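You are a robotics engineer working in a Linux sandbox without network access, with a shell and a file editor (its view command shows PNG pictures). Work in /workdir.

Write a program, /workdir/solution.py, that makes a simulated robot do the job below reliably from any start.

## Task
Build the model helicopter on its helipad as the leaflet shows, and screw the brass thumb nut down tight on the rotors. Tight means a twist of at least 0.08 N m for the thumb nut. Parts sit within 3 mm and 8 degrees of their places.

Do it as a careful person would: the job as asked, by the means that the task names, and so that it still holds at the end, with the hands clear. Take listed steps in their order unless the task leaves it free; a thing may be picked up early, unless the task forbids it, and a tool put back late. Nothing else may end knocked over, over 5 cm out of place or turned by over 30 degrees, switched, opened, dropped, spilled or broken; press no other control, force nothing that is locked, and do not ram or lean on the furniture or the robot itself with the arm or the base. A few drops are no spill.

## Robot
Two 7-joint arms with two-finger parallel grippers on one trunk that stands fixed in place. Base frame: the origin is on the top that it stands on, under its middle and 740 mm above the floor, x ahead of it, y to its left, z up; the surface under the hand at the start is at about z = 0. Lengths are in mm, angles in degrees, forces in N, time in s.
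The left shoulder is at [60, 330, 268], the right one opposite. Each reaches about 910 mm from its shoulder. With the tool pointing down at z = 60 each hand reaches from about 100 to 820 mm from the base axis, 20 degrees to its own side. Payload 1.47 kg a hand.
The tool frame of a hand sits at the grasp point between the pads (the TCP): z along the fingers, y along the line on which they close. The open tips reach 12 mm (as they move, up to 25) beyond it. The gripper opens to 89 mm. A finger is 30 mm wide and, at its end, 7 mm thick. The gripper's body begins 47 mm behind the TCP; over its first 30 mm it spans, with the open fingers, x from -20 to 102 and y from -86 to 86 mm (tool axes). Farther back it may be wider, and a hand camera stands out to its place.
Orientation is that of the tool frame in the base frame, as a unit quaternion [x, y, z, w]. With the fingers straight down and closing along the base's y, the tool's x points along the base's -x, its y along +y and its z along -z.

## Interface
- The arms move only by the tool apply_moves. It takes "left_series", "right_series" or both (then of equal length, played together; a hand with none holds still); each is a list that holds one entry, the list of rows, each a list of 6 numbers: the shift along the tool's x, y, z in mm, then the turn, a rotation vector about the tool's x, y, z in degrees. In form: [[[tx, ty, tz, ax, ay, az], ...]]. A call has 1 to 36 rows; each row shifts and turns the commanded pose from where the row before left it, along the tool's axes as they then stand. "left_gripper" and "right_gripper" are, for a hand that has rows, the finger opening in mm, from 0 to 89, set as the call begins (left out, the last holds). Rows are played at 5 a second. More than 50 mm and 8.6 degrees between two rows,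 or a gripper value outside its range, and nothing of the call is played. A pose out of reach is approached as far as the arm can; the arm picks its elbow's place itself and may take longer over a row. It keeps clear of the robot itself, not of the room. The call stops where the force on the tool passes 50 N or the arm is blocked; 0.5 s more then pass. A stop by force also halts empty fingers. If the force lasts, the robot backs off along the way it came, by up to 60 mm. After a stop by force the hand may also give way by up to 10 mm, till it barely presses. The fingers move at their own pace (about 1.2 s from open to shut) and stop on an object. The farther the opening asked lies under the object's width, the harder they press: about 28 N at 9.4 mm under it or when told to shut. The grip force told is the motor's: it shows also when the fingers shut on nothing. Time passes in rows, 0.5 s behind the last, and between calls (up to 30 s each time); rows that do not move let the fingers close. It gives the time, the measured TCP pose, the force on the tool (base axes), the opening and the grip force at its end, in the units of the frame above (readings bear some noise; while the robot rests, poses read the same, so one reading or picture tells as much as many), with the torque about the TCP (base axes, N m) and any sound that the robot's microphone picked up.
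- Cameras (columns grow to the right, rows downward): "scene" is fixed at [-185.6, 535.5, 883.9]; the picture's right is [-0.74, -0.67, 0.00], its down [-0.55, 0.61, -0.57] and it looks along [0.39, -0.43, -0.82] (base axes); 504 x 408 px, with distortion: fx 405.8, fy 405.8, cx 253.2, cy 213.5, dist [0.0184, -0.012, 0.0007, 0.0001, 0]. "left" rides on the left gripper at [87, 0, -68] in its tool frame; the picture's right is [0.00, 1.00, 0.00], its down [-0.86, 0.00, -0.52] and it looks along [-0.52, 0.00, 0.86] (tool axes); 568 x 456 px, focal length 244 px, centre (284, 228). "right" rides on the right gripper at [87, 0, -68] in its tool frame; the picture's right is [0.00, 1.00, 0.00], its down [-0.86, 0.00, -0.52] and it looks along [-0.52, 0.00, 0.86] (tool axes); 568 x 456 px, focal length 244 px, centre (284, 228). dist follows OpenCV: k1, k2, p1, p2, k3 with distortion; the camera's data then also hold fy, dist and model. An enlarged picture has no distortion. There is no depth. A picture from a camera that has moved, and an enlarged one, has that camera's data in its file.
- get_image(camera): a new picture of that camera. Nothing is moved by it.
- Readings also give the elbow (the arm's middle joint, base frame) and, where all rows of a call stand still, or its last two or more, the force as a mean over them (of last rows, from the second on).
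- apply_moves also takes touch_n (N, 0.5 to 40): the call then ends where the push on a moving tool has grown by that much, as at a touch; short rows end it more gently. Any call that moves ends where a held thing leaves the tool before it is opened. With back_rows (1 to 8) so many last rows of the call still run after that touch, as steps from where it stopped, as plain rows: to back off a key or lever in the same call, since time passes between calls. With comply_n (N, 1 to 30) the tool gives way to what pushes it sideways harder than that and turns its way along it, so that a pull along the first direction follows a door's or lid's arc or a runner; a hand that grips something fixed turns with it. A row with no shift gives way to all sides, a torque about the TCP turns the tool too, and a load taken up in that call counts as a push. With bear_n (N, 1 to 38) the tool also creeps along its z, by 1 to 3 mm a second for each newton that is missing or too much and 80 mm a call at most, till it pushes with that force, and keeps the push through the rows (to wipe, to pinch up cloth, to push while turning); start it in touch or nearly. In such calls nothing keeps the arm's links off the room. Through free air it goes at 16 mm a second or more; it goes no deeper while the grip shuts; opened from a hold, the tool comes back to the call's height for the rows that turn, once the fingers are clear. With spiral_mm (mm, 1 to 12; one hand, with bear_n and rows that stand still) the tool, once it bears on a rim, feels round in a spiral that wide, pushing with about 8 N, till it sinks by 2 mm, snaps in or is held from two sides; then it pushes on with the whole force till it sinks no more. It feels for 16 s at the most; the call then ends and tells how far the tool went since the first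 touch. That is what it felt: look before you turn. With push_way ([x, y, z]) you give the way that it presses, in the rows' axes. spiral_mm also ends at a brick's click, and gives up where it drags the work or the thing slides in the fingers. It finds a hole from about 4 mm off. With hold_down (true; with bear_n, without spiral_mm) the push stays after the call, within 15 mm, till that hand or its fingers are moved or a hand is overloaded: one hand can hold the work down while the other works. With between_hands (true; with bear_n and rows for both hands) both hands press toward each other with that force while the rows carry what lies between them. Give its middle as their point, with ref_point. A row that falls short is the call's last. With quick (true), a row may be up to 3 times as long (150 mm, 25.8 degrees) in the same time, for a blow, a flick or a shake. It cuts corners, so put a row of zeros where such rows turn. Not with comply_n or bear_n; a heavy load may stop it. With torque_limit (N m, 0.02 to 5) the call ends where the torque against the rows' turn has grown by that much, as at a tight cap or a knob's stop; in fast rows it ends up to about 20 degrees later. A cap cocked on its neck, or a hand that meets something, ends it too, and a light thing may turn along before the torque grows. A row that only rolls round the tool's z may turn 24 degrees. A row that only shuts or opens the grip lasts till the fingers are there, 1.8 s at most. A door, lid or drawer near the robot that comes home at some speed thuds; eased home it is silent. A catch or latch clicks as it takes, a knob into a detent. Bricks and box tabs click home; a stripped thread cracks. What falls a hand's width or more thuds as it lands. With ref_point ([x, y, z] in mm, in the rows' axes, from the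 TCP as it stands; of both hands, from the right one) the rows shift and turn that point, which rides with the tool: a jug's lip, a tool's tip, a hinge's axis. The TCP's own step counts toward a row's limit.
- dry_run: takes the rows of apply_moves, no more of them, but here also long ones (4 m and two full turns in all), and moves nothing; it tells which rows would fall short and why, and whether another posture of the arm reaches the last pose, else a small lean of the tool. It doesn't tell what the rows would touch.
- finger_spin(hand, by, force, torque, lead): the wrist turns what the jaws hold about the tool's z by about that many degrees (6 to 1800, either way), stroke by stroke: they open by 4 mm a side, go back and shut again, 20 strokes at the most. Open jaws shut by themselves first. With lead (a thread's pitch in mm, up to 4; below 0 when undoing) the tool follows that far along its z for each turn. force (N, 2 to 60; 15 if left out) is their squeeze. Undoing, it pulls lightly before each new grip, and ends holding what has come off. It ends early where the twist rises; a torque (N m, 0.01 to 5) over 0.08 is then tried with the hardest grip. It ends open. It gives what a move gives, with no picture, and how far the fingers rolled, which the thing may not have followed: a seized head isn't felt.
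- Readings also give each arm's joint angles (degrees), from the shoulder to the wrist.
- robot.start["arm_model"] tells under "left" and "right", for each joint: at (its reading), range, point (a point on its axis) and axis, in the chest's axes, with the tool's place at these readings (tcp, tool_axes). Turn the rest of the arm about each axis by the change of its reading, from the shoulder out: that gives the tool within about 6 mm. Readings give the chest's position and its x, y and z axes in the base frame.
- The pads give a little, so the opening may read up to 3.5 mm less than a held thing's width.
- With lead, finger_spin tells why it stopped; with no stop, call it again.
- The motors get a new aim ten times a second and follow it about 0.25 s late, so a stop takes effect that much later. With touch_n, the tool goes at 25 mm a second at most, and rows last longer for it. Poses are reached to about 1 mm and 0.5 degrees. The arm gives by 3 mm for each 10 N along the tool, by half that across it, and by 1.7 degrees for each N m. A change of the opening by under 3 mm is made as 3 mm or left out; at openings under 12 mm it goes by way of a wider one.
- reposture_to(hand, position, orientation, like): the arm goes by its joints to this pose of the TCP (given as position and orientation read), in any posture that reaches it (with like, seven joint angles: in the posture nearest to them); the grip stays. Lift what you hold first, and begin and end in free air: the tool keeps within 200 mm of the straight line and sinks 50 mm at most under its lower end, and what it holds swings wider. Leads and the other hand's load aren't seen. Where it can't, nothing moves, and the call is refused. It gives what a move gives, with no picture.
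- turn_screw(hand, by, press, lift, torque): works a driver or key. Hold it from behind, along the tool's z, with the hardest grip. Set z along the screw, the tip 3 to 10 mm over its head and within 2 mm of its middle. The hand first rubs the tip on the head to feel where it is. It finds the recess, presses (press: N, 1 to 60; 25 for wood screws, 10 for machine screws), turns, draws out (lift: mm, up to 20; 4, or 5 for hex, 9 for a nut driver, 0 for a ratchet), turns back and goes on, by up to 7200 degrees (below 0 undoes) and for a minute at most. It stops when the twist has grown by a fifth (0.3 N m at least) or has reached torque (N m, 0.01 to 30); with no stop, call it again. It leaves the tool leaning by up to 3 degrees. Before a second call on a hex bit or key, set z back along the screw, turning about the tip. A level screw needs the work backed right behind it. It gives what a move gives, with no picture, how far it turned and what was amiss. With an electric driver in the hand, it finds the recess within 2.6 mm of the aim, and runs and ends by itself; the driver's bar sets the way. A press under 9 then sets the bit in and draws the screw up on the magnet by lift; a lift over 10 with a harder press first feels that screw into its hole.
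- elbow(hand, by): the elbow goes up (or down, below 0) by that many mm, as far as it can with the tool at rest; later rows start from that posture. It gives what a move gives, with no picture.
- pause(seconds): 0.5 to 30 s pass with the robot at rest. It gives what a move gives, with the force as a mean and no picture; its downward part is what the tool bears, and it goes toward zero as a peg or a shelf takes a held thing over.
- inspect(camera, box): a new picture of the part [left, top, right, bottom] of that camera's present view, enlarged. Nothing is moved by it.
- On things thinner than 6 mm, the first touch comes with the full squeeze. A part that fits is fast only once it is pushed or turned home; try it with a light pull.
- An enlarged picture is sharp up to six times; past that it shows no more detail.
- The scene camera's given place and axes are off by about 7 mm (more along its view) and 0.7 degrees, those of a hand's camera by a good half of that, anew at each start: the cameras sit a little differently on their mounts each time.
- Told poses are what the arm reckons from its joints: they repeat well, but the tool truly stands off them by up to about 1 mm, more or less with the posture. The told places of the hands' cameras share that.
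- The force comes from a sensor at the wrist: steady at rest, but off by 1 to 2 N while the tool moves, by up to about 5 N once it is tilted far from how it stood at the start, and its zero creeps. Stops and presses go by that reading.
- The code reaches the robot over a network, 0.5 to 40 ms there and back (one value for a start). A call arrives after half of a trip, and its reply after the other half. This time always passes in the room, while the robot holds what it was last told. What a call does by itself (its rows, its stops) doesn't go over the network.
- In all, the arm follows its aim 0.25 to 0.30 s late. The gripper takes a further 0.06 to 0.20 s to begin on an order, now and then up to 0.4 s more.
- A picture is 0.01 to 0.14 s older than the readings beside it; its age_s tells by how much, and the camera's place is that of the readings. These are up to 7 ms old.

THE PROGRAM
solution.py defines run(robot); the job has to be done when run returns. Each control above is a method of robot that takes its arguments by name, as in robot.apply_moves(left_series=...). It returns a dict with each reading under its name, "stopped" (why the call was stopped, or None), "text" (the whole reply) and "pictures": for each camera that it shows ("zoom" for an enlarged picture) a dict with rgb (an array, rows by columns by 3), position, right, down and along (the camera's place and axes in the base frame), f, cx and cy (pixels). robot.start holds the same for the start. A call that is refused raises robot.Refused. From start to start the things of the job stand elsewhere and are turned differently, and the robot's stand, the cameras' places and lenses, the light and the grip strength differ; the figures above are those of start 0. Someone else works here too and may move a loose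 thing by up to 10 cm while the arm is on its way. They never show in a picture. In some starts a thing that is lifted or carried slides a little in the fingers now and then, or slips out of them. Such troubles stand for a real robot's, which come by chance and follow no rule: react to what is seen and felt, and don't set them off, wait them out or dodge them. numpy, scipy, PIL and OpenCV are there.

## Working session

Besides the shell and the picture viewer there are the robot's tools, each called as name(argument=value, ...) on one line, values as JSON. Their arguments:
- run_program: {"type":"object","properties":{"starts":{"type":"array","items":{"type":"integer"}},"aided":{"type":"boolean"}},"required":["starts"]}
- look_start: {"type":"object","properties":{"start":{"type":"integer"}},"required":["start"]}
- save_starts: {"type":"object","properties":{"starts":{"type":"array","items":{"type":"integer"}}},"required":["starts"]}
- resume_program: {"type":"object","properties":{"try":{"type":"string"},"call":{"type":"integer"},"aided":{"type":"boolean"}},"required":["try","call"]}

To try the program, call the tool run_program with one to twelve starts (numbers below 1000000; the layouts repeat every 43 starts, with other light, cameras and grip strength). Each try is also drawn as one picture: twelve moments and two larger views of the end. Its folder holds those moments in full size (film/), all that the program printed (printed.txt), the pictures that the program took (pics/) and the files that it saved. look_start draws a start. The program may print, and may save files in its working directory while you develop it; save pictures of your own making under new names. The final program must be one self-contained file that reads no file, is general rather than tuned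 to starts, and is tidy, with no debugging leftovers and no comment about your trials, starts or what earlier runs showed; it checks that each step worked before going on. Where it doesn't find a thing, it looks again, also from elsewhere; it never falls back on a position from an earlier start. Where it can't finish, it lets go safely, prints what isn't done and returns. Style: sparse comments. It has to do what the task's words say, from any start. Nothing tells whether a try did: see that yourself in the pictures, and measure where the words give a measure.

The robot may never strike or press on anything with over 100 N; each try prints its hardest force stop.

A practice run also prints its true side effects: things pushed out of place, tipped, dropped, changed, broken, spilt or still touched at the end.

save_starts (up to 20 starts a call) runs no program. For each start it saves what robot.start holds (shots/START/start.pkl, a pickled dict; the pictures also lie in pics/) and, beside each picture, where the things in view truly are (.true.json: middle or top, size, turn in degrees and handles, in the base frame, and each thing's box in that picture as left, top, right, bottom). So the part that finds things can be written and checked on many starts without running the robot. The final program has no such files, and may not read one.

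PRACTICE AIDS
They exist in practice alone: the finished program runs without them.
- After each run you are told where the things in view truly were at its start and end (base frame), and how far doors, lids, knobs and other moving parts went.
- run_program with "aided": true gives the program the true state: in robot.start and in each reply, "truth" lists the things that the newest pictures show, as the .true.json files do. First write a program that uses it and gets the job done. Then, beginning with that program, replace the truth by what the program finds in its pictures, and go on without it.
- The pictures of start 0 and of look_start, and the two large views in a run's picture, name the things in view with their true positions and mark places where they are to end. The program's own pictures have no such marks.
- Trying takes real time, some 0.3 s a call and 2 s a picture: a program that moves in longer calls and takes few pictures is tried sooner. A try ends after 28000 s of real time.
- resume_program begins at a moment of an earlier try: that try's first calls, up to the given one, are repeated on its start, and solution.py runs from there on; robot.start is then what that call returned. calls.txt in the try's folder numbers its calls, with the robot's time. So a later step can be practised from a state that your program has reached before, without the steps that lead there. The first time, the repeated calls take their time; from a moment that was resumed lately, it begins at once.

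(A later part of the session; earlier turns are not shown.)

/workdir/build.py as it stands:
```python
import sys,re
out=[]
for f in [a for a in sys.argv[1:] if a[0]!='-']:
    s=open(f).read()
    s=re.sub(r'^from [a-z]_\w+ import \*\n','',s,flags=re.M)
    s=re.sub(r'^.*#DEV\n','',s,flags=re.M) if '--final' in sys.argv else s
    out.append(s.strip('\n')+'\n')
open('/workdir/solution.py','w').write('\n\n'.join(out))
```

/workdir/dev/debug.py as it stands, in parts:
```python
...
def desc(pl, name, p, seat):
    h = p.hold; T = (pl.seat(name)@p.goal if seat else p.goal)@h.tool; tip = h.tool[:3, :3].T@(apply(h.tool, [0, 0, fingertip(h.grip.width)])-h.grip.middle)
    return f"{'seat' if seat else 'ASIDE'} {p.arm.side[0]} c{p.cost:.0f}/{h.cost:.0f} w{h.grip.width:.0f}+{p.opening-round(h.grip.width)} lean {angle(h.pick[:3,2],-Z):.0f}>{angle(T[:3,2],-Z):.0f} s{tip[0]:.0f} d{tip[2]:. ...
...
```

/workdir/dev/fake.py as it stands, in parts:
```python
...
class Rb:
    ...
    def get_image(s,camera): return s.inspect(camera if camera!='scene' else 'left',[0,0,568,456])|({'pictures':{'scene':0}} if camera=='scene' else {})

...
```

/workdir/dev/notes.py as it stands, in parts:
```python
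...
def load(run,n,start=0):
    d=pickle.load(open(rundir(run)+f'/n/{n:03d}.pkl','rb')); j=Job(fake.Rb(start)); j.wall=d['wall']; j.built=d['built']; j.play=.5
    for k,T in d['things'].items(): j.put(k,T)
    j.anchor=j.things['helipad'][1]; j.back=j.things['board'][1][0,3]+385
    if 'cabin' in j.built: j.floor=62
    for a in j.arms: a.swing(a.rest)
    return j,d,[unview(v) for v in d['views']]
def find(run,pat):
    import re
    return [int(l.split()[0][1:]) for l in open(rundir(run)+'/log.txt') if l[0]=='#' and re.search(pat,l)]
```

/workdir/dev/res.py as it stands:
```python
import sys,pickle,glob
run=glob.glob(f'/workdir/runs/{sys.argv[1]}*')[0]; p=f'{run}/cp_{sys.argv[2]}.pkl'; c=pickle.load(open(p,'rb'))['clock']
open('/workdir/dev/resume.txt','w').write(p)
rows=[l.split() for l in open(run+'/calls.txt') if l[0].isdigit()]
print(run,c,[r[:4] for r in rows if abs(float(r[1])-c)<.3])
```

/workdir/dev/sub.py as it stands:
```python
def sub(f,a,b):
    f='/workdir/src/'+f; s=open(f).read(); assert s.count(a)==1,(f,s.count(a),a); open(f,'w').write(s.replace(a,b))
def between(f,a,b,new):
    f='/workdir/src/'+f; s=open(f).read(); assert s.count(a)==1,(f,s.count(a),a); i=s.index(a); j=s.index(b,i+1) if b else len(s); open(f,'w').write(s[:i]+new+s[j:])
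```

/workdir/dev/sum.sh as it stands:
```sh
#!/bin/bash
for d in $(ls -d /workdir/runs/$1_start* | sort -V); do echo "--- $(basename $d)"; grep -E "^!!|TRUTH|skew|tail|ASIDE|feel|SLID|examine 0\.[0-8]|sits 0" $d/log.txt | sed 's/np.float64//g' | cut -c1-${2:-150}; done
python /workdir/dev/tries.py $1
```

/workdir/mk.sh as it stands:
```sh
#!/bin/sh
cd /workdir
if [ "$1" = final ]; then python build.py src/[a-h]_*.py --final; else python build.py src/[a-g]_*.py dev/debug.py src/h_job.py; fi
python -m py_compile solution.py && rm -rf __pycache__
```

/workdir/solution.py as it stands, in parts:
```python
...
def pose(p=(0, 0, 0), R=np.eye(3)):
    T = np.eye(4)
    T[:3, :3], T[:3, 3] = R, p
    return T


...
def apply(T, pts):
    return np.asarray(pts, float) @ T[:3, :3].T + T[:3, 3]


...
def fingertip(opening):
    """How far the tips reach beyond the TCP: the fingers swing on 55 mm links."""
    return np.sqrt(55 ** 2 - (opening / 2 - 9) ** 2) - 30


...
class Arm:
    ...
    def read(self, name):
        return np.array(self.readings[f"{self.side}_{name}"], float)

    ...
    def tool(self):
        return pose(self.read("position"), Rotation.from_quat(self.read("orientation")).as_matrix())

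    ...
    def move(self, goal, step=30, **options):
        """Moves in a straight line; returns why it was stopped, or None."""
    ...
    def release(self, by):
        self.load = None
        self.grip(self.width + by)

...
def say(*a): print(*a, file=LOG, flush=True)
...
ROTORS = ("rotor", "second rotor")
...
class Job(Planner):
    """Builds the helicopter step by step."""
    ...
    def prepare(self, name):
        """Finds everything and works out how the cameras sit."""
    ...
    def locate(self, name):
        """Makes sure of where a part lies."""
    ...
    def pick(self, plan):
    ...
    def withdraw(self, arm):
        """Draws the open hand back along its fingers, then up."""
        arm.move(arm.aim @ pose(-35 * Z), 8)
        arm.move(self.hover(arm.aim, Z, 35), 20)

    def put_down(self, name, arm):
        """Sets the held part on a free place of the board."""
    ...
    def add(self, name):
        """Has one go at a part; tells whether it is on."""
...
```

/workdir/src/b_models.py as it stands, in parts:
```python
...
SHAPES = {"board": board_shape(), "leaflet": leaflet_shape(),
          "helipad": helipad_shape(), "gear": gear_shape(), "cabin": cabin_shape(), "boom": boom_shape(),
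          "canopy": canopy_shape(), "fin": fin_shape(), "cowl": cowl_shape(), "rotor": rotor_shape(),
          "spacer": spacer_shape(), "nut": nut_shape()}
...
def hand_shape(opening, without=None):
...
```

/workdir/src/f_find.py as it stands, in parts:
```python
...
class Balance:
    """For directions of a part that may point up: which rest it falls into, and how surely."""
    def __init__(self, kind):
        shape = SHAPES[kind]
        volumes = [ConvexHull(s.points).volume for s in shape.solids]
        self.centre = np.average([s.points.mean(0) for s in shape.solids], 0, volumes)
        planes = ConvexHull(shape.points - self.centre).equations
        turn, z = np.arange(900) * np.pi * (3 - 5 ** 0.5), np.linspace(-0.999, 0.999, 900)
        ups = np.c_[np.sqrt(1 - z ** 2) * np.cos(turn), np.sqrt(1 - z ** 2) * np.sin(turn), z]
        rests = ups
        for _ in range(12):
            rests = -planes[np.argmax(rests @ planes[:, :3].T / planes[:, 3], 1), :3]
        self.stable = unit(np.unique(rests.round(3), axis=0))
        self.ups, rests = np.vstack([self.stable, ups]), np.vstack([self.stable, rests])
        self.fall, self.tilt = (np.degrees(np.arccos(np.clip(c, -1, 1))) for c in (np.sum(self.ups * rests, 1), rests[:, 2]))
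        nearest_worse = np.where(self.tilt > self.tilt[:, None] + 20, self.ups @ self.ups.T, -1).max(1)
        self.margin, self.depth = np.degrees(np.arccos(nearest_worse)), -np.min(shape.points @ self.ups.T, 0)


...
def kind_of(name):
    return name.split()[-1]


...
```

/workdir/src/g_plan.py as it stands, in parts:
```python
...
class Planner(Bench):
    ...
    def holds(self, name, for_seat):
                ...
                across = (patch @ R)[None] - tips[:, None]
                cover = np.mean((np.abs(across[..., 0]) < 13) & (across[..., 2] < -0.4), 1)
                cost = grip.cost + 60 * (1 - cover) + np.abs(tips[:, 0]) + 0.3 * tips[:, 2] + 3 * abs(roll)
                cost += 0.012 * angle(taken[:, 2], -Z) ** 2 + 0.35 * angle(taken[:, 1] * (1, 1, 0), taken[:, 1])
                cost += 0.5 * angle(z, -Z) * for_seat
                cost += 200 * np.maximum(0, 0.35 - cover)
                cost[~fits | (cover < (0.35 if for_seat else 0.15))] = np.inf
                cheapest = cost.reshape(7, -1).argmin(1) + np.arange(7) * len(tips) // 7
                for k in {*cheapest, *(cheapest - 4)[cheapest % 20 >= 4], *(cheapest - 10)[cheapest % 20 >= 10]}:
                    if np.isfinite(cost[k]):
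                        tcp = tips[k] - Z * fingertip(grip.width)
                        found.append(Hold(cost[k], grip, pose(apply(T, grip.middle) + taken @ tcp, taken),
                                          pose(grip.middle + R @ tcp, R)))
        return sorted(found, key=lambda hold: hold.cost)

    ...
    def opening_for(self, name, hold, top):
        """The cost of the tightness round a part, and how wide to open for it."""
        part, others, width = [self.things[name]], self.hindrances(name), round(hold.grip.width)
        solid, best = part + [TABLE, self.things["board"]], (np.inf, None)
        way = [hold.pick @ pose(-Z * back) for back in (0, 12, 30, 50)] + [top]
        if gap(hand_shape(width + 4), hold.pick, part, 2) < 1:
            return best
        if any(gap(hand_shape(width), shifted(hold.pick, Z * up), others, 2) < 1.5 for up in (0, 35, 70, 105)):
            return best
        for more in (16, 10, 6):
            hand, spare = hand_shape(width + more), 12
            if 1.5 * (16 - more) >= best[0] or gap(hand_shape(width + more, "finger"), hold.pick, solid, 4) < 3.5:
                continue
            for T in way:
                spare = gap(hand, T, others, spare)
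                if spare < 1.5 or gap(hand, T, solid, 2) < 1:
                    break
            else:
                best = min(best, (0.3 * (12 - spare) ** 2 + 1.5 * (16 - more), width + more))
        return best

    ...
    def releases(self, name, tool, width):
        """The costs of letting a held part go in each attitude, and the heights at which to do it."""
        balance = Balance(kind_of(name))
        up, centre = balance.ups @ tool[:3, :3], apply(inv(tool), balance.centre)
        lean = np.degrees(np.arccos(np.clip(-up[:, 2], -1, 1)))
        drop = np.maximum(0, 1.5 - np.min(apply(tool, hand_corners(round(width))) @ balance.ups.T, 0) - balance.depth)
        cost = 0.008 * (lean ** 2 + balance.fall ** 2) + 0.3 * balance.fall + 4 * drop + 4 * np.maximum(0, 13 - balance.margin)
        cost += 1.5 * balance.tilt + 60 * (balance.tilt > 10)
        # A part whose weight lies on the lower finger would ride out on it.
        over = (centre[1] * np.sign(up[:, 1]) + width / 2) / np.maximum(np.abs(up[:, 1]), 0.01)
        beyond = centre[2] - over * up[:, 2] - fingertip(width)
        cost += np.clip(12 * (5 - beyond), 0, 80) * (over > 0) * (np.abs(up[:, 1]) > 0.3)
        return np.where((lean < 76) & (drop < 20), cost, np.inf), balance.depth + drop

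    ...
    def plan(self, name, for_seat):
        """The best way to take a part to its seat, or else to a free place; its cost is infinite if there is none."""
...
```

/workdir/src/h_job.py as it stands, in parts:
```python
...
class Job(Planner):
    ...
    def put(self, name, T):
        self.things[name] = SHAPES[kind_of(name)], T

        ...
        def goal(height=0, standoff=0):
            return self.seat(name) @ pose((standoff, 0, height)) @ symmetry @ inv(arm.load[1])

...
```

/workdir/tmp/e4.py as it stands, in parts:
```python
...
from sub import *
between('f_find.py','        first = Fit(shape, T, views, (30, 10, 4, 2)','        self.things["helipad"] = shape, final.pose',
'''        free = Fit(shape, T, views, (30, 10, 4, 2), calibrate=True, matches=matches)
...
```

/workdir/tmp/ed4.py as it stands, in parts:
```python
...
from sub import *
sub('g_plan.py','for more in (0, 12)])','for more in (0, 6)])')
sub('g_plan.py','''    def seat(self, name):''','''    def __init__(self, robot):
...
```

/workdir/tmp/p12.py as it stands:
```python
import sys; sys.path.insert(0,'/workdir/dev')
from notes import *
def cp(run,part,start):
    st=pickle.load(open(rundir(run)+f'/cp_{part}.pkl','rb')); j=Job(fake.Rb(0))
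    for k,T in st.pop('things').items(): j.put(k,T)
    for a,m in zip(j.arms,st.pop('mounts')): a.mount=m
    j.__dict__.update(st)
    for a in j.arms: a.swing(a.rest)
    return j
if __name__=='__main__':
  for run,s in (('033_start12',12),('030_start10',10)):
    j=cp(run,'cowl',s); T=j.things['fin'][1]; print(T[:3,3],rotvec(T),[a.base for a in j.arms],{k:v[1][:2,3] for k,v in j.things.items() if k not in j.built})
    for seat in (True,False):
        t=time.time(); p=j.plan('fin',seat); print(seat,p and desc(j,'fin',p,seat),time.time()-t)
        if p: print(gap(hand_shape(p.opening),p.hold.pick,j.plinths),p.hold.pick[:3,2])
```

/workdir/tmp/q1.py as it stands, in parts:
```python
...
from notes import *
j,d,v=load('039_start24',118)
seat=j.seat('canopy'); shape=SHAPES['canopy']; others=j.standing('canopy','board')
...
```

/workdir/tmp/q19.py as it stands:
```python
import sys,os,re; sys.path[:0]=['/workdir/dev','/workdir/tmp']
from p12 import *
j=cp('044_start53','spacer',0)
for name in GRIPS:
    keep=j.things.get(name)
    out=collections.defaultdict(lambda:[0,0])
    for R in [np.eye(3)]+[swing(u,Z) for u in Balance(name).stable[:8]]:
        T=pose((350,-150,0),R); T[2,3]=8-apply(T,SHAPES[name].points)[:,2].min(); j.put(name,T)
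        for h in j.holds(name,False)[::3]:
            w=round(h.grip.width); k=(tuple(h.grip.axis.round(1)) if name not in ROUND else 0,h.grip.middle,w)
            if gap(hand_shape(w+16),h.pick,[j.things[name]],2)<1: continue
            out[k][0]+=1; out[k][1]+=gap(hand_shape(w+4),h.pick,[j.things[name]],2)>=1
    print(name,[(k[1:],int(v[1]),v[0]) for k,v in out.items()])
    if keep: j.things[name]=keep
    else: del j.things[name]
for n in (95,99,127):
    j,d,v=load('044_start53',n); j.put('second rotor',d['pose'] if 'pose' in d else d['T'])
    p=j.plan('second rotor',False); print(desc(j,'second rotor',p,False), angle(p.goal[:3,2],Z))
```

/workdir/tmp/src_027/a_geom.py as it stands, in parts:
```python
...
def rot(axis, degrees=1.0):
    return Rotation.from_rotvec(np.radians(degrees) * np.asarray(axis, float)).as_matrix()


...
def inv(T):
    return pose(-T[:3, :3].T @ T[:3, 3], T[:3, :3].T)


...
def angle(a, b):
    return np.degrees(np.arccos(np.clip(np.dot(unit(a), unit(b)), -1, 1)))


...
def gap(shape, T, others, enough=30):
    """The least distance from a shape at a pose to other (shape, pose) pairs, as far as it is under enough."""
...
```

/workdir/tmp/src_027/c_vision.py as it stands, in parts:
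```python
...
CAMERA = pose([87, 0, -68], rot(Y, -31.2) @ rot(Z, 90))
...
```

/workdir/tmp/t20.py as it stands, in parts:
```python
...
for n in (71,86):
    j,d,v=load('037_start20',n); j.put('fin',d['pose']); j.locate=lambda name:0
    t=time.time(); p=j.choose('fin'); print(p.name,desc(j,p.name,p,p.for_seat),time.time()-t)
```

```bash
cd /workdir && python - <<'EOF'
import sys; sys.path.insert(0,'dev')
from sub import *
sub('g_plan.py','gap(hand_shape(width + 4), hold.pick, part, 2) < 1:','gap(hand_shape(width + 4), part[0][1] @ hold.tool, part, 2) < 1:')
EOF
sed -i 's/out\[k\]\[1\]+=gap(hand_shape(w+4),h.pick,/out[k][1]+=gap(hand_shape(w+4),T@h.tool,/' tmp/q19.py; sed -i "s/^    p=j.plan('second rotor',False); print.*/    p=j.plan('second rotor',False); print(p.hold and (desc(j,'second rotor',p,False), angle(p.goal[:3,2],Z)))/" tmp/q19.py; python tmp/q19.py
```

```text
gear [(((0, 0, 11), 54), 384, 395), (((0, 0, 3.5), 56), 178, 178), (((-37, -25, 3.5), 6), 145, 149), (((-37, 25, 3.5), 6), 127, 132), (((37, -25, 3.5), 6), 136, 139), (((37, 25, 3.5), 6), 119, 127)]
cabin [(((18, 0, 31), 44), 2158, 2222), (((-24, 0, 31), 44), 1393, 1539), (((-3, 0, 38), 64), 91, 275)]
boom [(((46, 0, 8), 22), 1147, 1149), (((10, 0, 8), 21), 1076, 1076), (((8, 0, 7.5), 15), 1332, 1332), (((-27, 17, 11), 3), 150, 172), (((-27, -17, 11), 3), 154, 178)]
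canopy [(((0, 0, 7), 42), 1258, 1258), (((0, 0, 7), 34), 1088, 1137)]
fin [(((3, 0, 7), 14), 991, 991), (((-3, 0, 25), 6), 788, 1423), (((2, 0, 10), 30), 538, 538), (((-7, 0, 16.5), 33), 214, 214)]
cowl [(((0, 0, 10), 34), 1479, 1479), (((0, 0, 10), 52), 1217, 1217)]
rotor [(((0, 0, 8), 22), 654, 664), (((0, 0, 7), 14), 1321, 1336), (((-31, 0, 9.5), 3), 1008, 1035), (((31, 0, 9.5), 3), 799, 816)]
spacer [(((0, 0, 7), 16), 3565, 3672)]
nut [(((0, 0, 8.5), 26), 5968, 5968)]
('ASIDE r c173/79 w14+10 lean 14>52 s0 d1.5 at [443.36  42.73  10.99]', np.float64(39.23750643104284))
('ASIDE l c89/34 w14+16 lean 23>44 s-0 d3.7 at [ 351.91 -181.39   18.98]', np.float64(46.18761113571054))
('ASIDE l c150/35 w22+16 lean 30>74 s-11 d3.0 at [340.39  47.3   22.  ]', np.float64(76.43958602985374))
```

```bash
cd /workdir && cat > tmp/q20.py <<'EOF'
import sys,os,re; sys.path[:0]=['/workdir/dev','/workdir/tmp']
from p12 import *
cases=[('044_start53',95,'second rotor'),('044_start53',99,'second rotor'),('044_start42',88,'spacer')]
for run,name in (('039_start28','fin'),('041_start39','fin'),('041_start40','fin'),('044_start80','fin'),('040_start34','fin'),('037_start19','nut'),('037_start19','fin'),('039_start24','canopy'),('037_start20','gear')):
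    cases+=[(run,n,name) for n in find(run,rf'examine \S+ {name} .* tilt (\d\d\d|[3-9]\d)$')[-2:]]
for run,n,name in cases[int(sys.argv[1])::2]:
    j,d,v=load(run,n); j.put(name,d['pose'])
    p=j.plan(name,False)
    if not p.hold: print(run,n,name,None); continue
    b=Balance(kind_of(name)); k=np.argmax(b.ups@p.goal[2,:3]); T=p.goal@p.hold.tool
    print(run,n,name,desc(j,name,p,False)[:42],'tilt %.0f rest %.0f margin %.0f roll %.0f'%(angle(p.goal[:3,2],Z),b.tilt[k],b.margin[k],np.degrees(np.arcsin(abs(T[2,1])))))
EOF
(OMP_NUM_THREADS=1 python tmp/q20.py 0 > tmp/o.txt & OMP_NUM_THREADS=1 python tmp/q20.py 1 > tmp/n.txt; wait); cat tmp/o.txt tmp/n.txt | sort
```

```text
037_start19 131 nut ASIDE r c225/54 w26+16 lean 40>74 s-11 d0. tilt 66 rest 0 margin 12 roll 0
037_start19 135 nut ASIDE r c229/54 w26+16 lean 40>75 s-11 d0. tilt 65 rest 0 margin 12 roll 0
037_start19 77 fin ASIDE r c41/12 w14+16 lean 22>6 s-0 d8.2 a tilt 24 rest 0 margin 28 roll 1
037_start19 79 fin ASIDE r c53/25 w14+16 lean 30>21 s-0 d6.7  tilt 29 rest 0 margin 17 roll 0
037_start20 4 gear ASIDE r c172/60 w6+16 lean 32>71 s0 d3.8 a tilt 69 rest 0 margin 12 roll 0
039_start24 122 canopy ASIDE l c72/30 w42+16 lean 20>37 s-0 d3.0  tilt 33 rest 0 margin 26 roll 1
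039_start24 140 canopy ASIDE l c55/23 w42+16 lean 30>23 s-0 d9.0  tilt 37 rest 0 margin 22 roll 2
039_start28 51 fin ASIDE r c148/92 w30+16 lean 41>40 s-8 d0.8 tilt 25 rest 0 margin 13 roll 4
039_start28 55 fin ASIDE l c118/40 w30+16 lean 11>69 s0 d2.2  tilt 25 rest 0 margin 13 roll 4
040_start34 47 fin ASIDE r c138/79 w30+16 lean 31>50 s-4 d-0. tilt 25 rest 0 margin 13 roll 4
041_start39 54 fin ASIDE r c367/78 w30+16 lean 29>26 s-4 d-1. tilt 104 rest 101 margin 61 roll 3
041_start39 58 fin ASIDE r c130/40 w30+16 lean 11>69 s0 d2.2  tilt 25 rest 0 margin 13 roll 4
041_start40 48 fin ASIDE l c281/53 w30+16 lean 10>10 s4 d1.5  tilt 101 rest 101 margin 64 roll 2
041_start40 52 fin ASIDE l c131/55 w30+16 lean 11>73 s4 d0.7  tilt 23 rest 0 margin 15 roll 5
044_start42 88 spacer ASIDE l c107/8 w16+16 lean 7>42 s-4 d0.7 a tilt 49 rest 0 margin 9 roll 6
044_start53 95 second rotor ASIDE r c173/79 w14+10 lean 14>52 s0 d1.5  tilt 39 rest 0 margin 19 roll 51
044_start53 99 second rotor ASIDE l c89/34 w14+16 lean 23>44 s-0 d3.7  tilt 46 rest 0 margin 13 roll 44
044_start80 48 fin ASIDE r c165/69 w30+16 lean 21>59 s0 d-0.8 tilt 25 rest 0 margin 13 roll 4
```

```bash
cd /workdir && ./mk.sh && python dev/res.py 044_start53 spacer
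```

```text
/workdir/runs/044_start53 607.8 [['470', '607.8', 's', 'pause'], ['471', '607.8', 's', 'inspect']]
```

resume_program(try="044_start53", call=471, aided=true)

```text
start 53: the program ran to its end; ended at 2158 s after 1151 calls; force stops 0; side effects: none; picture: runs/045_start53/film.png
truly, at the start (base frame, mm): helipad middle [166.0, -7.0, 37.0], turned -105.0 degrees; landing gear middle [245.0, 273.0, 16.0], turned 18.0 degrees; cabin middle [212.0, 385.0, 63.0], turned 21.0 degrees; canopy middle [186.0, -203.0, 21.0], turned -92.0 degrees; tail boom middle [392.0, 270.0, 23.0], turned -92.0 degrees; engine cowl middle [339.0, -159.0, 16.0], turned -5.0 degrees; rotor middle [450.0, 42.0, 11.0], turned -94.0 degrees; rotor middle [396.0, -311.0, 15.0], turned 44.0 degrees; rotor spacer middle [334.0, 162.0, 14.0], turned -178.0 degrees; thumb nut middle [279.0, -344.0, 15.0], turned 57.0 degrees; helicopter leaflet middle [559.0, 13.0, 133.0], turned -91.0 degrees; helicopter project board middle [288.0, 12.0, 6.0], turned -92.0 degrees
truly, at the end (base frame, mm): helipad middle [166.0, -7.0, 37.0], turned -105.0 degrees; landing gear middle [153.0, -56.0, 34.0], turned 75.0 degrees; cabin middle [152.0, -58.0, 96.0], turned -105.0 degrees; tail boom middle [181.0, 39.0, 77.0], turned -108.0 degrees; tail fin middle [198.0, 91.0, 97.0], turned -108.0 degrees; engine cowl middle [154.0, -52.0, 91.0], turned -105.0 degrees; rotor middle [153.0, -55.0, 120.0], turned -107.0 degrees; rotor middle [153.0, -55.0, 106.0], turned -113.0 degrees; thumb nut middle [279.0, -344.0, 15.0], turned 57.0 degrees
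the second rotor isn't where it was; trying again
the second rotor isn't where it was; trying again
the second rotor is nowhere to be seen; trying again
the second rotor is nowhere to be seen; trying again
the second rotor is nowhere to be seen; trying again
the second rotor is nowhere to be seen; trying again
the second rotor is nowhere to be seen; trying again
the second rotor is nowhere to be seen; trying again
the second rotor isn't where it was; trying again
Not finished: the second rotor could not be got right. Parts not on: second rotor, nut. The nut is not tight.
```

```bash
cd /workdir; grep -v " pad " runs/045_start53/log.txt | cut -c1-150 | head -50; python dev/res.py 044_start53 spacer; sed -n 465,480p runs/044_start53/calls.txt; cat dev/res.py
```

```text
#1 examine 1.08 second rotor s0.87 c0.52 n711 [0.86, 0.88] at [450.1  42.2  11. ] tilt 90
== second rotor ASIDE l c170/76 w14+10 lean 12>48 s0 d1.5 at [443.1  42.8  11. ] 625.2
#2 follow second rotor s0.78 c0.38 n348 d[ 0.9 -0.3 -0. ] r[ 0.  -0.   0.1]
#3 follow second rotor s0.82 c0.37 n333 d[-0.1 -0.2 -0. ] r[ 0. -0.  0.]
grip second rotor [ 0.3  0.1 -1.9] 14.0 14
#4 gripped second rotor s0.89 c0.50 n182 d[0.9 0.3 0.1] r[-0.2 -0.1 -0.1]
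#5 examine 1.01 second rotor s0.87 c0.46 n732 [0.85, 0.88] at [352.2  30.8  18.3] tilt 88
== second rotor ASIDE l c90/33 w14+16 lean 19>46 s-0 d3.7 at [355.8  24.8  18.1] 680.1
#6 follow second rotor s0.85 c0.62 n227 d[ 0.3 -0.5  0. ] r[ 0.  -0.   0.2]
#7 follow second rotor s0.86 c0.38 n200 d[ 0.2  0.2 -0. ] r[-0.  -0.   0.1]
grip second rotor [-0.5 -0.2 -0.5] 14.0 14
#8 gripped second rotor s0.91 c0.35 n139 d[2.4 0.2 0.1] r[-0.4 -0.3 -0.3]
#9 examine 1.03 second rotor s0.83 c0.49 n700 [0.84, 0.82] at [370.6  13.8  19. ] tilt 90
== second rotor ASIDE l c86/34 w14+16 lean 23>46 s-0 d3.7 at [366.7  19.6  19. ] 723.8
#10 follow second rotor s0.85 c0.49 n357 d[ 0.1  0.5 -0. ] r[-0. -0. -0.]
#11 follow second rotor s0.81 c0.46 n354 d[ 0.1 -0.1 -0. ] r[-0. -0.  0.]
grip second rotor [-0.7 -0.2  0.5] 14.0 14
#12 gripped second rotor s0.84 c0.76 n198 d[-0.8  0.4  0. ] r[-1.1 -0.1  0.2]
#13 examine 0.99 second rotor s0.87 c0.40 n772 [0.86, 0.88] at [357.4  12.4  19.1] tilt 91
== second rotor ASIDE l c82/32 w14+16 lean 19>44 s-0 d3.7 at [356.   19.3  19.2] 771.2
#14 follow second rotor s0.89 c0.56 n225 d[-0.4 -0.5  0. ] r[ 0. -0. -0.]
#15 follow second rotor s0.92 c0.58 n200 d[ 0.  -0.2  0. ] r[-0.  0. -0.]
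grip second rotor [0.1 0.2 0.5] 14.0 14
#16 gripped second rotor s0.92 c0.60 n102 d[0.4 0.2 0. ] r[0.2 0.4 0.2]
#17 examine 0.95 second rotor s0.75 c0.48 n738 [0.61, 0.91] at [368.4  10.8  19. ] tilt 90
== second rotor ASIDE l c84/27 w14+16 lean 17>42 s0 d5.3 at [364.8  16.8  19. ] 813.0
#18 follow second rotor s0.87 c0.64 n277 d[-0.5 -0.3  0. ] r[ 0.  0. -0.]
#19 follow second rotor s0.86 c0.58 n201 d[ 0.2 -0.3  0. ] r[-0.   0.   0.1]
grip second rotor [-0.9  0.  -0.9] 14.0 14
#20 gripped second rotor s0.87 c0.50 n104 d[1.7 0.3 0. ] r[ 0.  -0.2  0.2]
#21 examine 0.91 second rotor s0.78 c0.42 n724 [0.75, 0.8] at [369.1  12.4  19.2] tilt 95
== second rotor ASIDE l c90/38 w14+16 lean 11>47 s-0 d2.3 at [365.7  18.5  19.8] 856.4
#22 follow second rotor s0.81 c0.62 n341 d[-0.3 -0.3 -0. ] r[-0. -0.  0.]
#23 follow second rotor s0.84 c0.66 n270 d[ 0.1  0.2 -0. ] r[ 0. -0.  0.]
grip second rotor [-0.1 -0.4  0.4] 14.0 14
#24 gripped second rotor s0.86 c0.52 n146 d[-0.2  0.2  0.1] r[0.1 0.2 0.6]
#25 examine 1.04 second rotor s0.84 c0.49 n770 [0.8, 0.89] at [355.7  31.1  19. ] tilt 90
== second rotor ASIDE l c86/37 w14+16 lean 13>49 s0 d2.3 at [358.9  25.   19. ] 903.1
#26 follow second rotor s0.79 c0.61 n300 d[ 0.1 -0.5  0. ] r[-0.   0.   0.1]
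#27 follow second rotor s0.78 c0.60 n277 d[-0.2 -0.2  0. ] r[-0. -0.  0.]
grip second rotor [-0.5  0.7 -0.6] 14.0 14
#28 gripped second rotor s0.88 c0.48 n157 d[0.3 0.2 0. ] r[ 0.1 -0.1  0.1]
#29 examine 0.93 second rotor s0.75 c0.45 n763 [0.6, 0.88] at [356.9  29.2  19. ] tilt 90
== second rotor ASIDE l c89/38 w14+16 lean 17>47 s-0 d2.3 at [360.6  23.3  19. ] 943.3
#30 follow second rotor s0.82 c0.69 n274 d[-1.5  0.4  0. ] r[-0.   0.   0.1]
#31 follow second rotor s0.84 c0.63 n248 d[ 0.3 -0.   0. ] r[-0.  -0.   0.1]
grip second rotor [-0.1  0.1 -0.4] 14.0 14
#32 gripped second rotor s0.88 c0.60 n135 d[0.5 0.1 0.1] r[-0.2 -0.3 -0.2]
#33 examine 0.95 second rotor s0.78 c0.38 n749 [0.83, 0.74] at [ 342.5 -185.8   19. ] tilt 90
== second rotor ASIDE r c85/34 w14+16 lean 23>44 s-0 d3.7 at [ 346.7 -180.2   19. ] 985.0
/workdir/runs/044_start53 607.8 [['470', '607.8', 's', 'pause'], ['471', '607.8', 's', 'inspect']]
465 599.7 s apply_moves
466 603.4 s apply_moves
467 604.3 s apply_moves
468 605.8 s apply_moves
469 606.8 s apply_moves
470 607.8 s pause
471 607.8 s inspect
472 610.1 s reposture_to
473 611.1 s pause
474 611.2 s inspect
475 612.9 s reposture_to
476 613.9 s pause
477 613.9 s inspect
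478 627.1 s reposture_to
479 628.8 s reposture_to
480 630.4 s reposture_to
import sys,pickle,glob
run=glob.glob(f'/workdir/runs/{sys.argv[1]}*')[0]; p=f'{run}/cp_{sys.argv[2]}.pkl'; c=pickle.load(open(p,'rb'))['clock']
open('/workdir/dev/resume.txt','w').write(p)
rows=[l.split() for l in open(run+'/calls.txt') if l[0].isdigit()]
print(run,c,[r[:4] for r in rows if abs(float(r[1])-c)<.3])
```

View /workdir/runs/045_start53/film.png

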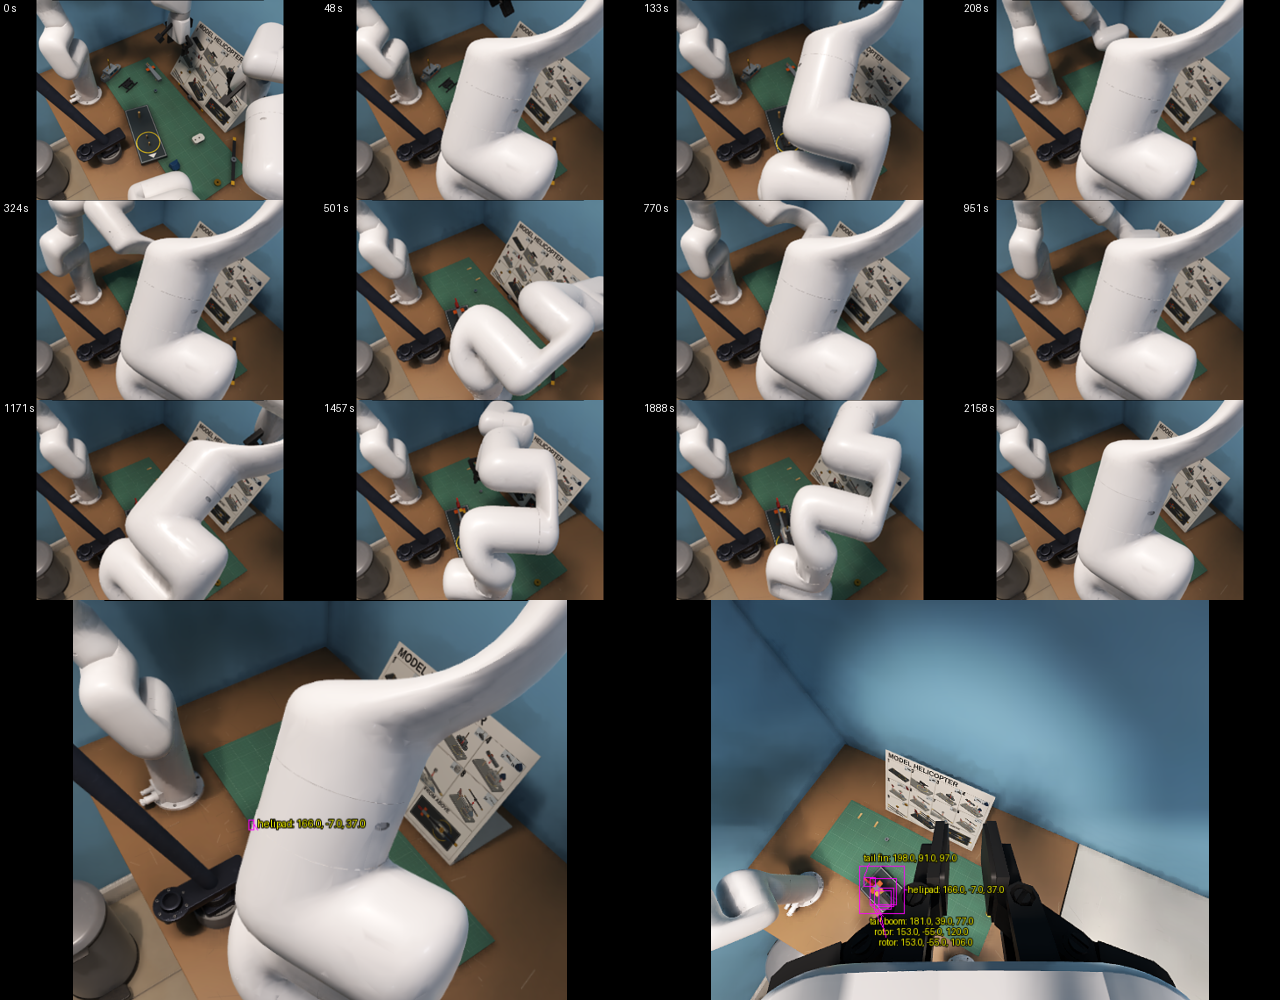

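```bash
cd /workdir && python - <<'EOF'
import sys; sys.path.insert(0,'dev')
from sub import *
sub('g_plan.py','''                for k in {*cheapest, *(cheapest - 4)[cheapest % 20 >= 4], *(cheapest - 10)[cheapest % 20 >= 10]}:
''','''                for k in {k - min(k % 20, higher) for k in cheapest for higher in (0, 4, 10, 14)[:4 - for_seat]}:
''')
sub('g_plan.py','''        # A part whose weight lies on the lower finger would ride out on it.
        over = (centre[1] * np.sign(up[:, 1]) + width / 2) / np.maximum(np.abs(up[:, 1]), 0.01)
        beyond = centre[2] - over * up[:, 2] - fingertip(width)
        cost += np.clip(12 * (5 - beyond), 0, 80) * (over > 0) * (np.abs(up[:, 1]) > 0.3)
''','''        # A part that leans on the lower finger rides out on it or tips over its end, unless the board bears most of it.
        over = (centre[1] * np.sign(up[:, 1]) + width / 2) / np.maximum(np.abs(up[:, 1]), 0.01)
        beyond = centre[2] - over * up[:, 2] - fingertip(width)
        cost += np.clip(12 * np.maximum(0, 8 - beyond) + 15 * drop, 0, 120) * (over > 0) * (np.abs(up[:, 1]) > 0.3)
''')
EOF
sed -i 's/^cases=\[/cases=[/; s/^for run,name in (.*/for run,name in ():/' tmp/q20.py; python tmp/q20.py 0; python tmp/q20.py 1
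cat > tmp/probe_flip.py <<'EOF'
def run(robot):
    j = Job(robot)
    j.prepare("helipad")
    def truth(tag, arm):
        r = robot.get_image(camera=arm.side)
        ts = [t for t in r.get("truth") or [] if t["name"] == "rotor"]
        ts = sorted(ts, key=lambda t: np.linalg.norm(np.array(t["centre"]) - arm.tool[:3, 3]))[:1]
        say(tag, [(t["centre"], t["tilt"]) for t in ts], arm.tool[:3, 3].round(1), arm.width, arm.read("ft_force"))
    def let_go(name, arm):
        say("believed", apply(arm.tool @ arm.load[1], (0, 0, 7)).round(1), angle((arm.tool @ arm.load[1])[:3, 2], Z), arm.readings["stopped"])
        truth("down", arm)
        j.put(name, arm.tool @ arm.load[1]); j.doubtful.add(name)
        arm.release(5); truth("open5", arm)
        for k in range(2):
            arm.move(arm.aim @ pose(-5 * Z), 2.5); truth("back", arm)
        arm.release(8); truth("open13", arm)
        arm.move(arm.aim @ pose(-10 * Z), 8); truth("back", arm)
        j.withdraw(arm); truth("gone", arm)
    j.let_go = let_go
    for name in ROTORS:
        j.locate(name)
        for _ in range(2):
            if j.things[name][1][2, 2] > 0.9: break
            p = j.plan(name, False); say("==", name, desc(j, name, p, False))
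            j.pick(p); j.put_down(name, p.arm); j.locate(name)
EOF
./mk.sh && cat tmp/probe_flip.py >> solution.py
```

```text
044_start53 95 second rotor ASIDE l c167/87 w14+10 lean 12>48 s0 d-3.0 tilt 43 rest 0 margin 15 roll 47
044_start42 88 spacer ASIDE l c107/8 w16+16 lean 7>42 s-4 d0.7 a tilt 49 rest 0 margin 9 roll 6
044_start53 99 second rotor ASIDE r c94/42 w14+16 lean 7>47 s0 d0.0 at tilt 46 rest 0 margin 14 roll 44
```

run_program(starts=[53,10], aided=true)

```text
start 53: the program ran to its end; ended at 305 s after 210 calls; force stops 0; side effects: none; picture: runs/046_start53/film.png
truly, at the start (base frame, mm): helipad middle [166.0, -7.0, 37.0], turned -105.0 degrees; landing gear middle [245.0, 273.0, 16.0], turned 18.0 degrees; cabin middle [212.0, 385.0, 63.0], turned 21.0 degrees; canopy middle [186.0, -203.0, 21.0], turned -92.0 degrees; tail boom middle [392.0, 270.0, 23.0], turned -92.0 degrees; engine cowl middle [339.0, -159.0, 16.0], turned -5.0 degrees; rotor middle [450.0, 42.0, 11.0], turned -94.0 degrees; rotor middle [396.0, -311.0, 15.0], turned 44.0 degrees; rotor spacer middle [334.0, 162.0, 14.0], turned -178.0 degrees; thumb nut middle [279.0, -344.0, 15.0], turned 57.0 degrees; helicopter leaflet middle [559.0, 13.0, 133.0], turned -91.0 degrees; helicopter project board middle [288.0, 12.0, 6.0], turned -92.0 degrees
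truly, at the end (base frame, mm): helipad middle [166.0, -7.0, 37.0], turned -105.0 degrees; landing gear middle [245.0, 273.0, 16.0], turned 18.0 degrees; cabin middle [212.0, 385.0, 63.0], turned 21.0 degrees; canopy middle [186.0, -203.0, 21.0], turned -92.0 degrees; tail boom middle [392.0, 270.0, 23.0], turned -92.0 degrees; tail fin middle [147.0, -286.0, 25.0], turned 175.0 degrees; engine cowl middle [339.0, -159.0, 16.0], turned -5.0 degrees; rotor middle [341.0, -19.0, 19.0], turned -63.0 degrees; rotor middle [396.0, -311.0, 15.0], turned 44.0 degrees; rotor spacer middle [334.0, 162.0, 14.0], turned -178.0 degrees; thumb nut middle [279.0, -344.0, 15.0], turned 57.0 degrees; helicopter project board middle [288.0, 12.0, 6.0], turned -92.0 degrees; helicopter leaflet middle [559.0, 13.0, 133.0], turned -91.0 degrees

start 10: the program ran to its end; ended at 216 s after 153 calls; force stops 0; side effects: none; picture: runs/046_start10/film.png
truly, at the start (base frame, mm): helipad middle [166.0, -7.0, 37.0], turned -105.0 degrees; landing gear middle [245.0, 273.0, 16.0], turned 18.0 degrees; cabin middle [212.0, 385.0, 63.0], turned 21.0 degrees; canopy middle [186.0, -203.0, 21.0], turned -92.0 degrees; tail boom middle [392.0, 270.0, 23.0], turned -92.0 degrees; engine cowl middle [339.0, -159.0, 16.0], turned -5.0 degrees; rotor middle [450.0, 42.0, 11.0], turned -94.0 degrees; rotor middle [396.0, -311.0, 15.0], turned 44.0 degrees; rotor spacer middle [334.0, 162.0, 14.0], turned -178.0 degrees; thumb nut middle [279.0, -344.0, 15.0], turned 57.0 degrees; helicopter leaflet middle [559.0, 13.0, 133.0], turned -91.0 degrees; helicopter project board middle [288.0, 12.0, 6.0], turned -92.0 degrees
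truly, at the end (base frame, mm): helipad middle [166.0, -7.0, 37.0], turned -105.0 degrees; landing gear middle [245.0, 273.0, 16.0], turned 18.0 degrees; cabin middle [212.0, 385.0, 63.0], turned 21.0 degrees; canopy middle [186.0, -203.0, 21.0], turned -92.0 degrees; tail boom middle [392.0, 270.0, 23.0], turned -92.0 degrees; tail fin middle [147.0, -286.0, 25.0], turned 175.0 degrees; engine cowl middle [339.0, -159.0, 16.0], turned -5.0 degrees; rotor middle [349.0, -16.0, 19.0], turned -67.0 degrees; rotor middle [396.0, -311.0, 15.0], turned 44.0 degrees; rotor spacer middle [334.0, 162.0, 14.0], turned -178.0 degrees; thumb nut middle [279.0, -344.0, 15.0], turned 57.0 degrees; helicopter project board middle [288.0, 12.0, 6.0], turned -92.0 degrees; helicopter leaflet middle [559.0, 13.0, 133.0], turned -91.0 degrees
```

```bash
cd /workdir; for s in 53 10; do grep -v "^#\|calibrated" runs/046_start$s/log.txt | sed 's/np.float64//g' | cut -c1-150; done
```

```text
{'rotor': 1.06, 'cabin': 1.15, 'boom': 1.08, 'gear': 1.11, 'cowl': 1.22, 'canopy': 0.98, 'fin': 1.2, 'nut': 1.11, 'spacer': 1.06, 'second rotor': 0.7}
== second rotor ASIDE l c170/87 w14+10 lean 12>48 s0 d-3.0 at [443.7  43.   11. ]
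grip second rotor [ 0.8 -0.8  0.4] 14.8 14
believed [339.3 -22.8  27.3] 43.316725287412865 None
down [([341.0, -24.0, 25.0], 44)] [332.2  -3.4  45.5] 14.0 [ 0.9 -0.9 -0.2]
open5 [([343.0, -28.0, 19.0], 90)] [332.2  -3.4  45.5] 18.4 [ 0.8 -0.9  0.3]
back [([343.0, -28.0, 19.0], 90)] [330.4   0.4  49. ] 18.4 [ 1.  -0.8 -0.1]
back [([343.0, -28.0, 19.0], 90)] [329.3   3.8  52.1] 18.4 [ 1.  -0.6  0. ]
open13 [([343.0, -28.0, 19.0], 90)] [329.3   3.8  52.1] 26.3 [ 1.  -0.8  0. ]
back [([343.0, -28.0, 19.0], 90)] [325.5  10.4  58.3] 26.3 [ 0.7 -0.8  0.1]
gone [([343.0, -28.0, 19.0], 90)] [316.5  34.5 157.6] 26.3 [ 0.6 -0.8  0.2]
== second rotor ASIDE r c91/42 w14+16 lean 7>47 s0 d0.0 at [339.1 -22.4  19. ]
grip second rotor [-0.2 -0.6 -0.4] 14.0 14
believed [340.5 -15.5  44.2] 45.4929954460311 None
down [([339.0, -15.0, 44.0], 45)] [323.3 -22.8  61.4] 14.0 [ 0.4 -0.6  0.2]
open5 [([341.0, -19.0, 19.0], 90)] [323.3 -22.9  61.3] 18.4 [ 0.1 -0.6  0.6]
back [([341.0, -19.0, 19.0], 90)] [319.6 -24.   64.6] 18.4 [ 0.3 -0.4  0.3]
back [([341.0, -19.0, 19.0], 90)] [316.5 -25.9  68.2] 18.4 [ 0.2 -0.5  0.4]
open13 [([341.0, -19.0, 19.0], 90)] [316.  -25.6  68.3] 26.3 [ 0.3 -0.7  0.4]
back [([341.0, -19.0, 19.0], 90)] [309.5 -28.2  75.1] 26.3 [ 0.  -0.5  0.2]
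gone [([341.0, -19.0, 19.0], 90)] [285.8 -38.3 157.8] 26.3 [-0.2 -0.4  0.3]
{'rotor': 1.0, 'cabin': 1.1, 'boom': 1.06, 'gear': 1.11, 'cowl': 1.18, 'fin': 1.07, 'nut': 0.94, 'spacer': 1.01, 'second rotor': 0.72, 'canopy': 0.88}
== second rotor ASIDE l c169/87 w14+10 lean 12>48 s0 d-3.0 at [443.5  42.3  11. ]
grip second rotor [ 0.  -0.1  0.2] 14.4 14
believed [339.5 -25.   30.8] 43.5707831363676 None
down [([342.0, -26.0, 29.0], 43)] [331.2  -6.1  49.3] 14.1 [ 0.1 -0.1  0. ]
open5 [([344.0, -33.0, 19.0], 90)] [331.2  -6.1  49.2] 19.5 [0.  0.  0.3]
back [([344.0, -33.0, 19.0], 90)] [329.6  -2.6  52.9] 19.5 [ 0.3 -0.1  0. ]
back [([344.0, -33.0, 19.0], 90)] [328.    1.2  56.6] 19.5 [ 0.2 -0.1 -0.2]
open13 [([344.0, -33.0, 19.0], 90)] [327.9   1.2  56.5] 27.6 [ 0.1 -0.1  0. ]
back [([344.0, -33.0, 19.0], 90)] [324.4   8.1  62.3] 27.6 [ 0.2 -0.1  0.3]
gone [([344.0, -33.0, 19.0], 90)] [314.6  32.  157.9] 27.6 [ 0.1 -0.1 -0.2]
== second rotor ASIDE r c91/42 w14+16 lean 7>47 s0 d0.0 at [340.5 -27.3  19. ]
grip second rotor [ 0.8  0.9 -0.6] 14.1 14
believed [341.1 -17.7  25. ] 43.06411200984329 None
down [([341.0, -17.0, 25.0], 44)] [324.  -25.   42.5] 14.1 [1.4 1.4 3.6]
open5 [([342.0, -18.0, 21.0], 64)] [323.5 -25.   41.8] 18.3 [0.2 1.2 1.2]
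back [([349.0, -16.0, 19.0], 90)] [319.6 -26.2  45. ] 18.3 [0.2 1.1 1. ]
back [([349.0, -16.0, 19.0], 90)] [316.9 -28.   48.7] 18.3 [0.1 1.1 1.1]
open13 [([349.0, -16.0, 19.0], 90)] [316.9 -28.   48.6] 26.4 [0.2 1.  1.3]
back [([349.0, -16.0, 19.0], 90)] [310.2 -31.2  55.4] 26.4 [0.2 1.2 1.1]
gone [([349.0, -16.0, 19.0], 90)] [287.  -41.4 156.6] 26.4 [0.  1.2 1.3]
```

```bash
cd /workdir && cat > tmp/q21.py <<'EOF'
import sys,os,re,json; sys.path[:0]=['/workdir/dev','/workdir/tmp']
from p12 import *
for s in (53,10):
    for f in sorted(glob.glob(f'runs/046_start{s}/pics/*_left.json')+glob.glob(f'runs/046_start{s}/pics/*_right.json'))[2::7]:
        if '.true' in f: continue
        d=json.load(open(f)); C=pose(d['position'],np.c_[d['right'],d['down'],d['along']]); T=C@inv(CAMERA)
        H=hand_shape(14); print(s,f[-14:],T[:3,3].round(1),[round(apply(T,x.points)[:,2].min(),1) for x in H.solids], T[2,:3].round(2))
EOF
ls runs/046_start10/pics | grep -v "zoom\|png" | head -20; python tmp/q21.py | sed 's/np.float64//g'; grep -h "touch" runs/*/log.txt | cut -c1-250 | sort | uniq -c | sort -rn | head -8
```

```text
000_left.json
000_right.json
000_scene.json
106_left.json
108_left.json
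110_left.json
112_left.json
114_left.json
116_left.json
120_left.json
158_right.json
160_right.json
162_right.json
164_right.json
166_right.json
168_right.json
171_right.json
53 /167_left.json [332.6  -4.5  44.8] [(35.3), (42.9), (47.3), (15.4), (18.4), (34.5), (26.3), (30.6), (43.4), (59.1), (64.0)] [-0.17  0.72 -0.67]
53 217_right.json [324.6 -22.4  61.6] [(53.7), (61.5), (63.4), (31.8), (35.2), (51.9), (44.9), (46.6), (59.4), (75.8), (80.6)] [-0.19  0.7  -0.69]
10 /106_left.json [329.9  -7.4  49.5] [(39.1), (46.3), (51.6), (20.3), (23.1), (38.9), (29.9), (35.7), (48.4), (63.8), (68.7)] [-0.16  0.73 -0.66]
10 158_right.json [324.  -26.4  42.8] [(37.8), (49.5), (61.0), (14.9), (18.0), (35.6), (27.3), (29.9), (42.7), (59.9), (63.7)] [-0.03  0.72 -0.7 ]
```

```bash
cd /workdir && python - <<'EOF'
import sys; sys.path.insert(0,'dev')
from sub import *
sub('f_find.py','''        rests = ups
''','''        if kind == "rotor":
            ups = np.vstack([ups, [rot(X, roll) @ Z for roll in range(1, 360, 3)]])
        rests = ups
''')
sub('g_plan.py','''        beyond = centre[2] - over * up[:, 2] - fingertip(width)
        cost += np.clip(12 * np.maximum(0, 8 - beyond) + 15 * drop, 0, 120) * (over > 0) * (np.abs(up[:, 1]) > 0.3)
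''','''        beyond = centre[2] - over * up[:, 2] - fingertip(width)
        probes = SHAPES[kind_of(name)].probes
        gripped = probes[np.linalg.norm(probes - apply(tool, Z * fingertip(width)), axis=1) < 25]
        air = np.min(gripped @ balance.ups.T, 0) + balance.depth + drop
        cost += np.minimum(12 * np.maximum(0, 6 - beyond) + 15 * air, 120) * (over > 0) * (np.abs(up[:, 1]) > 0.3)
''')
EOF
sed -i "s/^    print(run,n,name,desc(j,name,p,False)\[:42\],/    print(run,n,name,p.goal[2].round(2),desc(j,name,p,False)[:42],/; s/('044_start42',88,'spacer')/('044_start42',88,'spacer'),('044_start53',127,'second rotor')/" tmp/q20.py; time (python tmp/q20.py 0 & python tmp/q20.py 1; wait)
```

```text
044_start53 99 second rotor [ 0.01 -0.65  0.76 15.31] ASIDE r c101/45 w14+16 lean 3>49 s0 d-3.0  tilt 41 rest 0 margin 14 roll 49
044_start53 127 second rotor [  0.97  -0.05   0.23 107.42] ASIDE l c150/35 w22+16 lean 30>74 s-11 d3. tilt 76 rest 0 margin 14 roll 3
044_start53 95 second rotor [ 0.01 -0.65  0.76 15.31] ASIDE l c176/87 w14+10 lean 12>49 s0 d-3.0 tilt 41 rest 0 margin 14 roll 49
044_start42 88 spacer [-0.69 -0.3   0.66 14.62] ASIDE l c107/8 w16+16 lean 7>42 s-4 d0.7 a tilt 49 rest 0 margin 9 roll 6
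real	0m10.890s
user	0m18.061s
sys	0m0.142s
```

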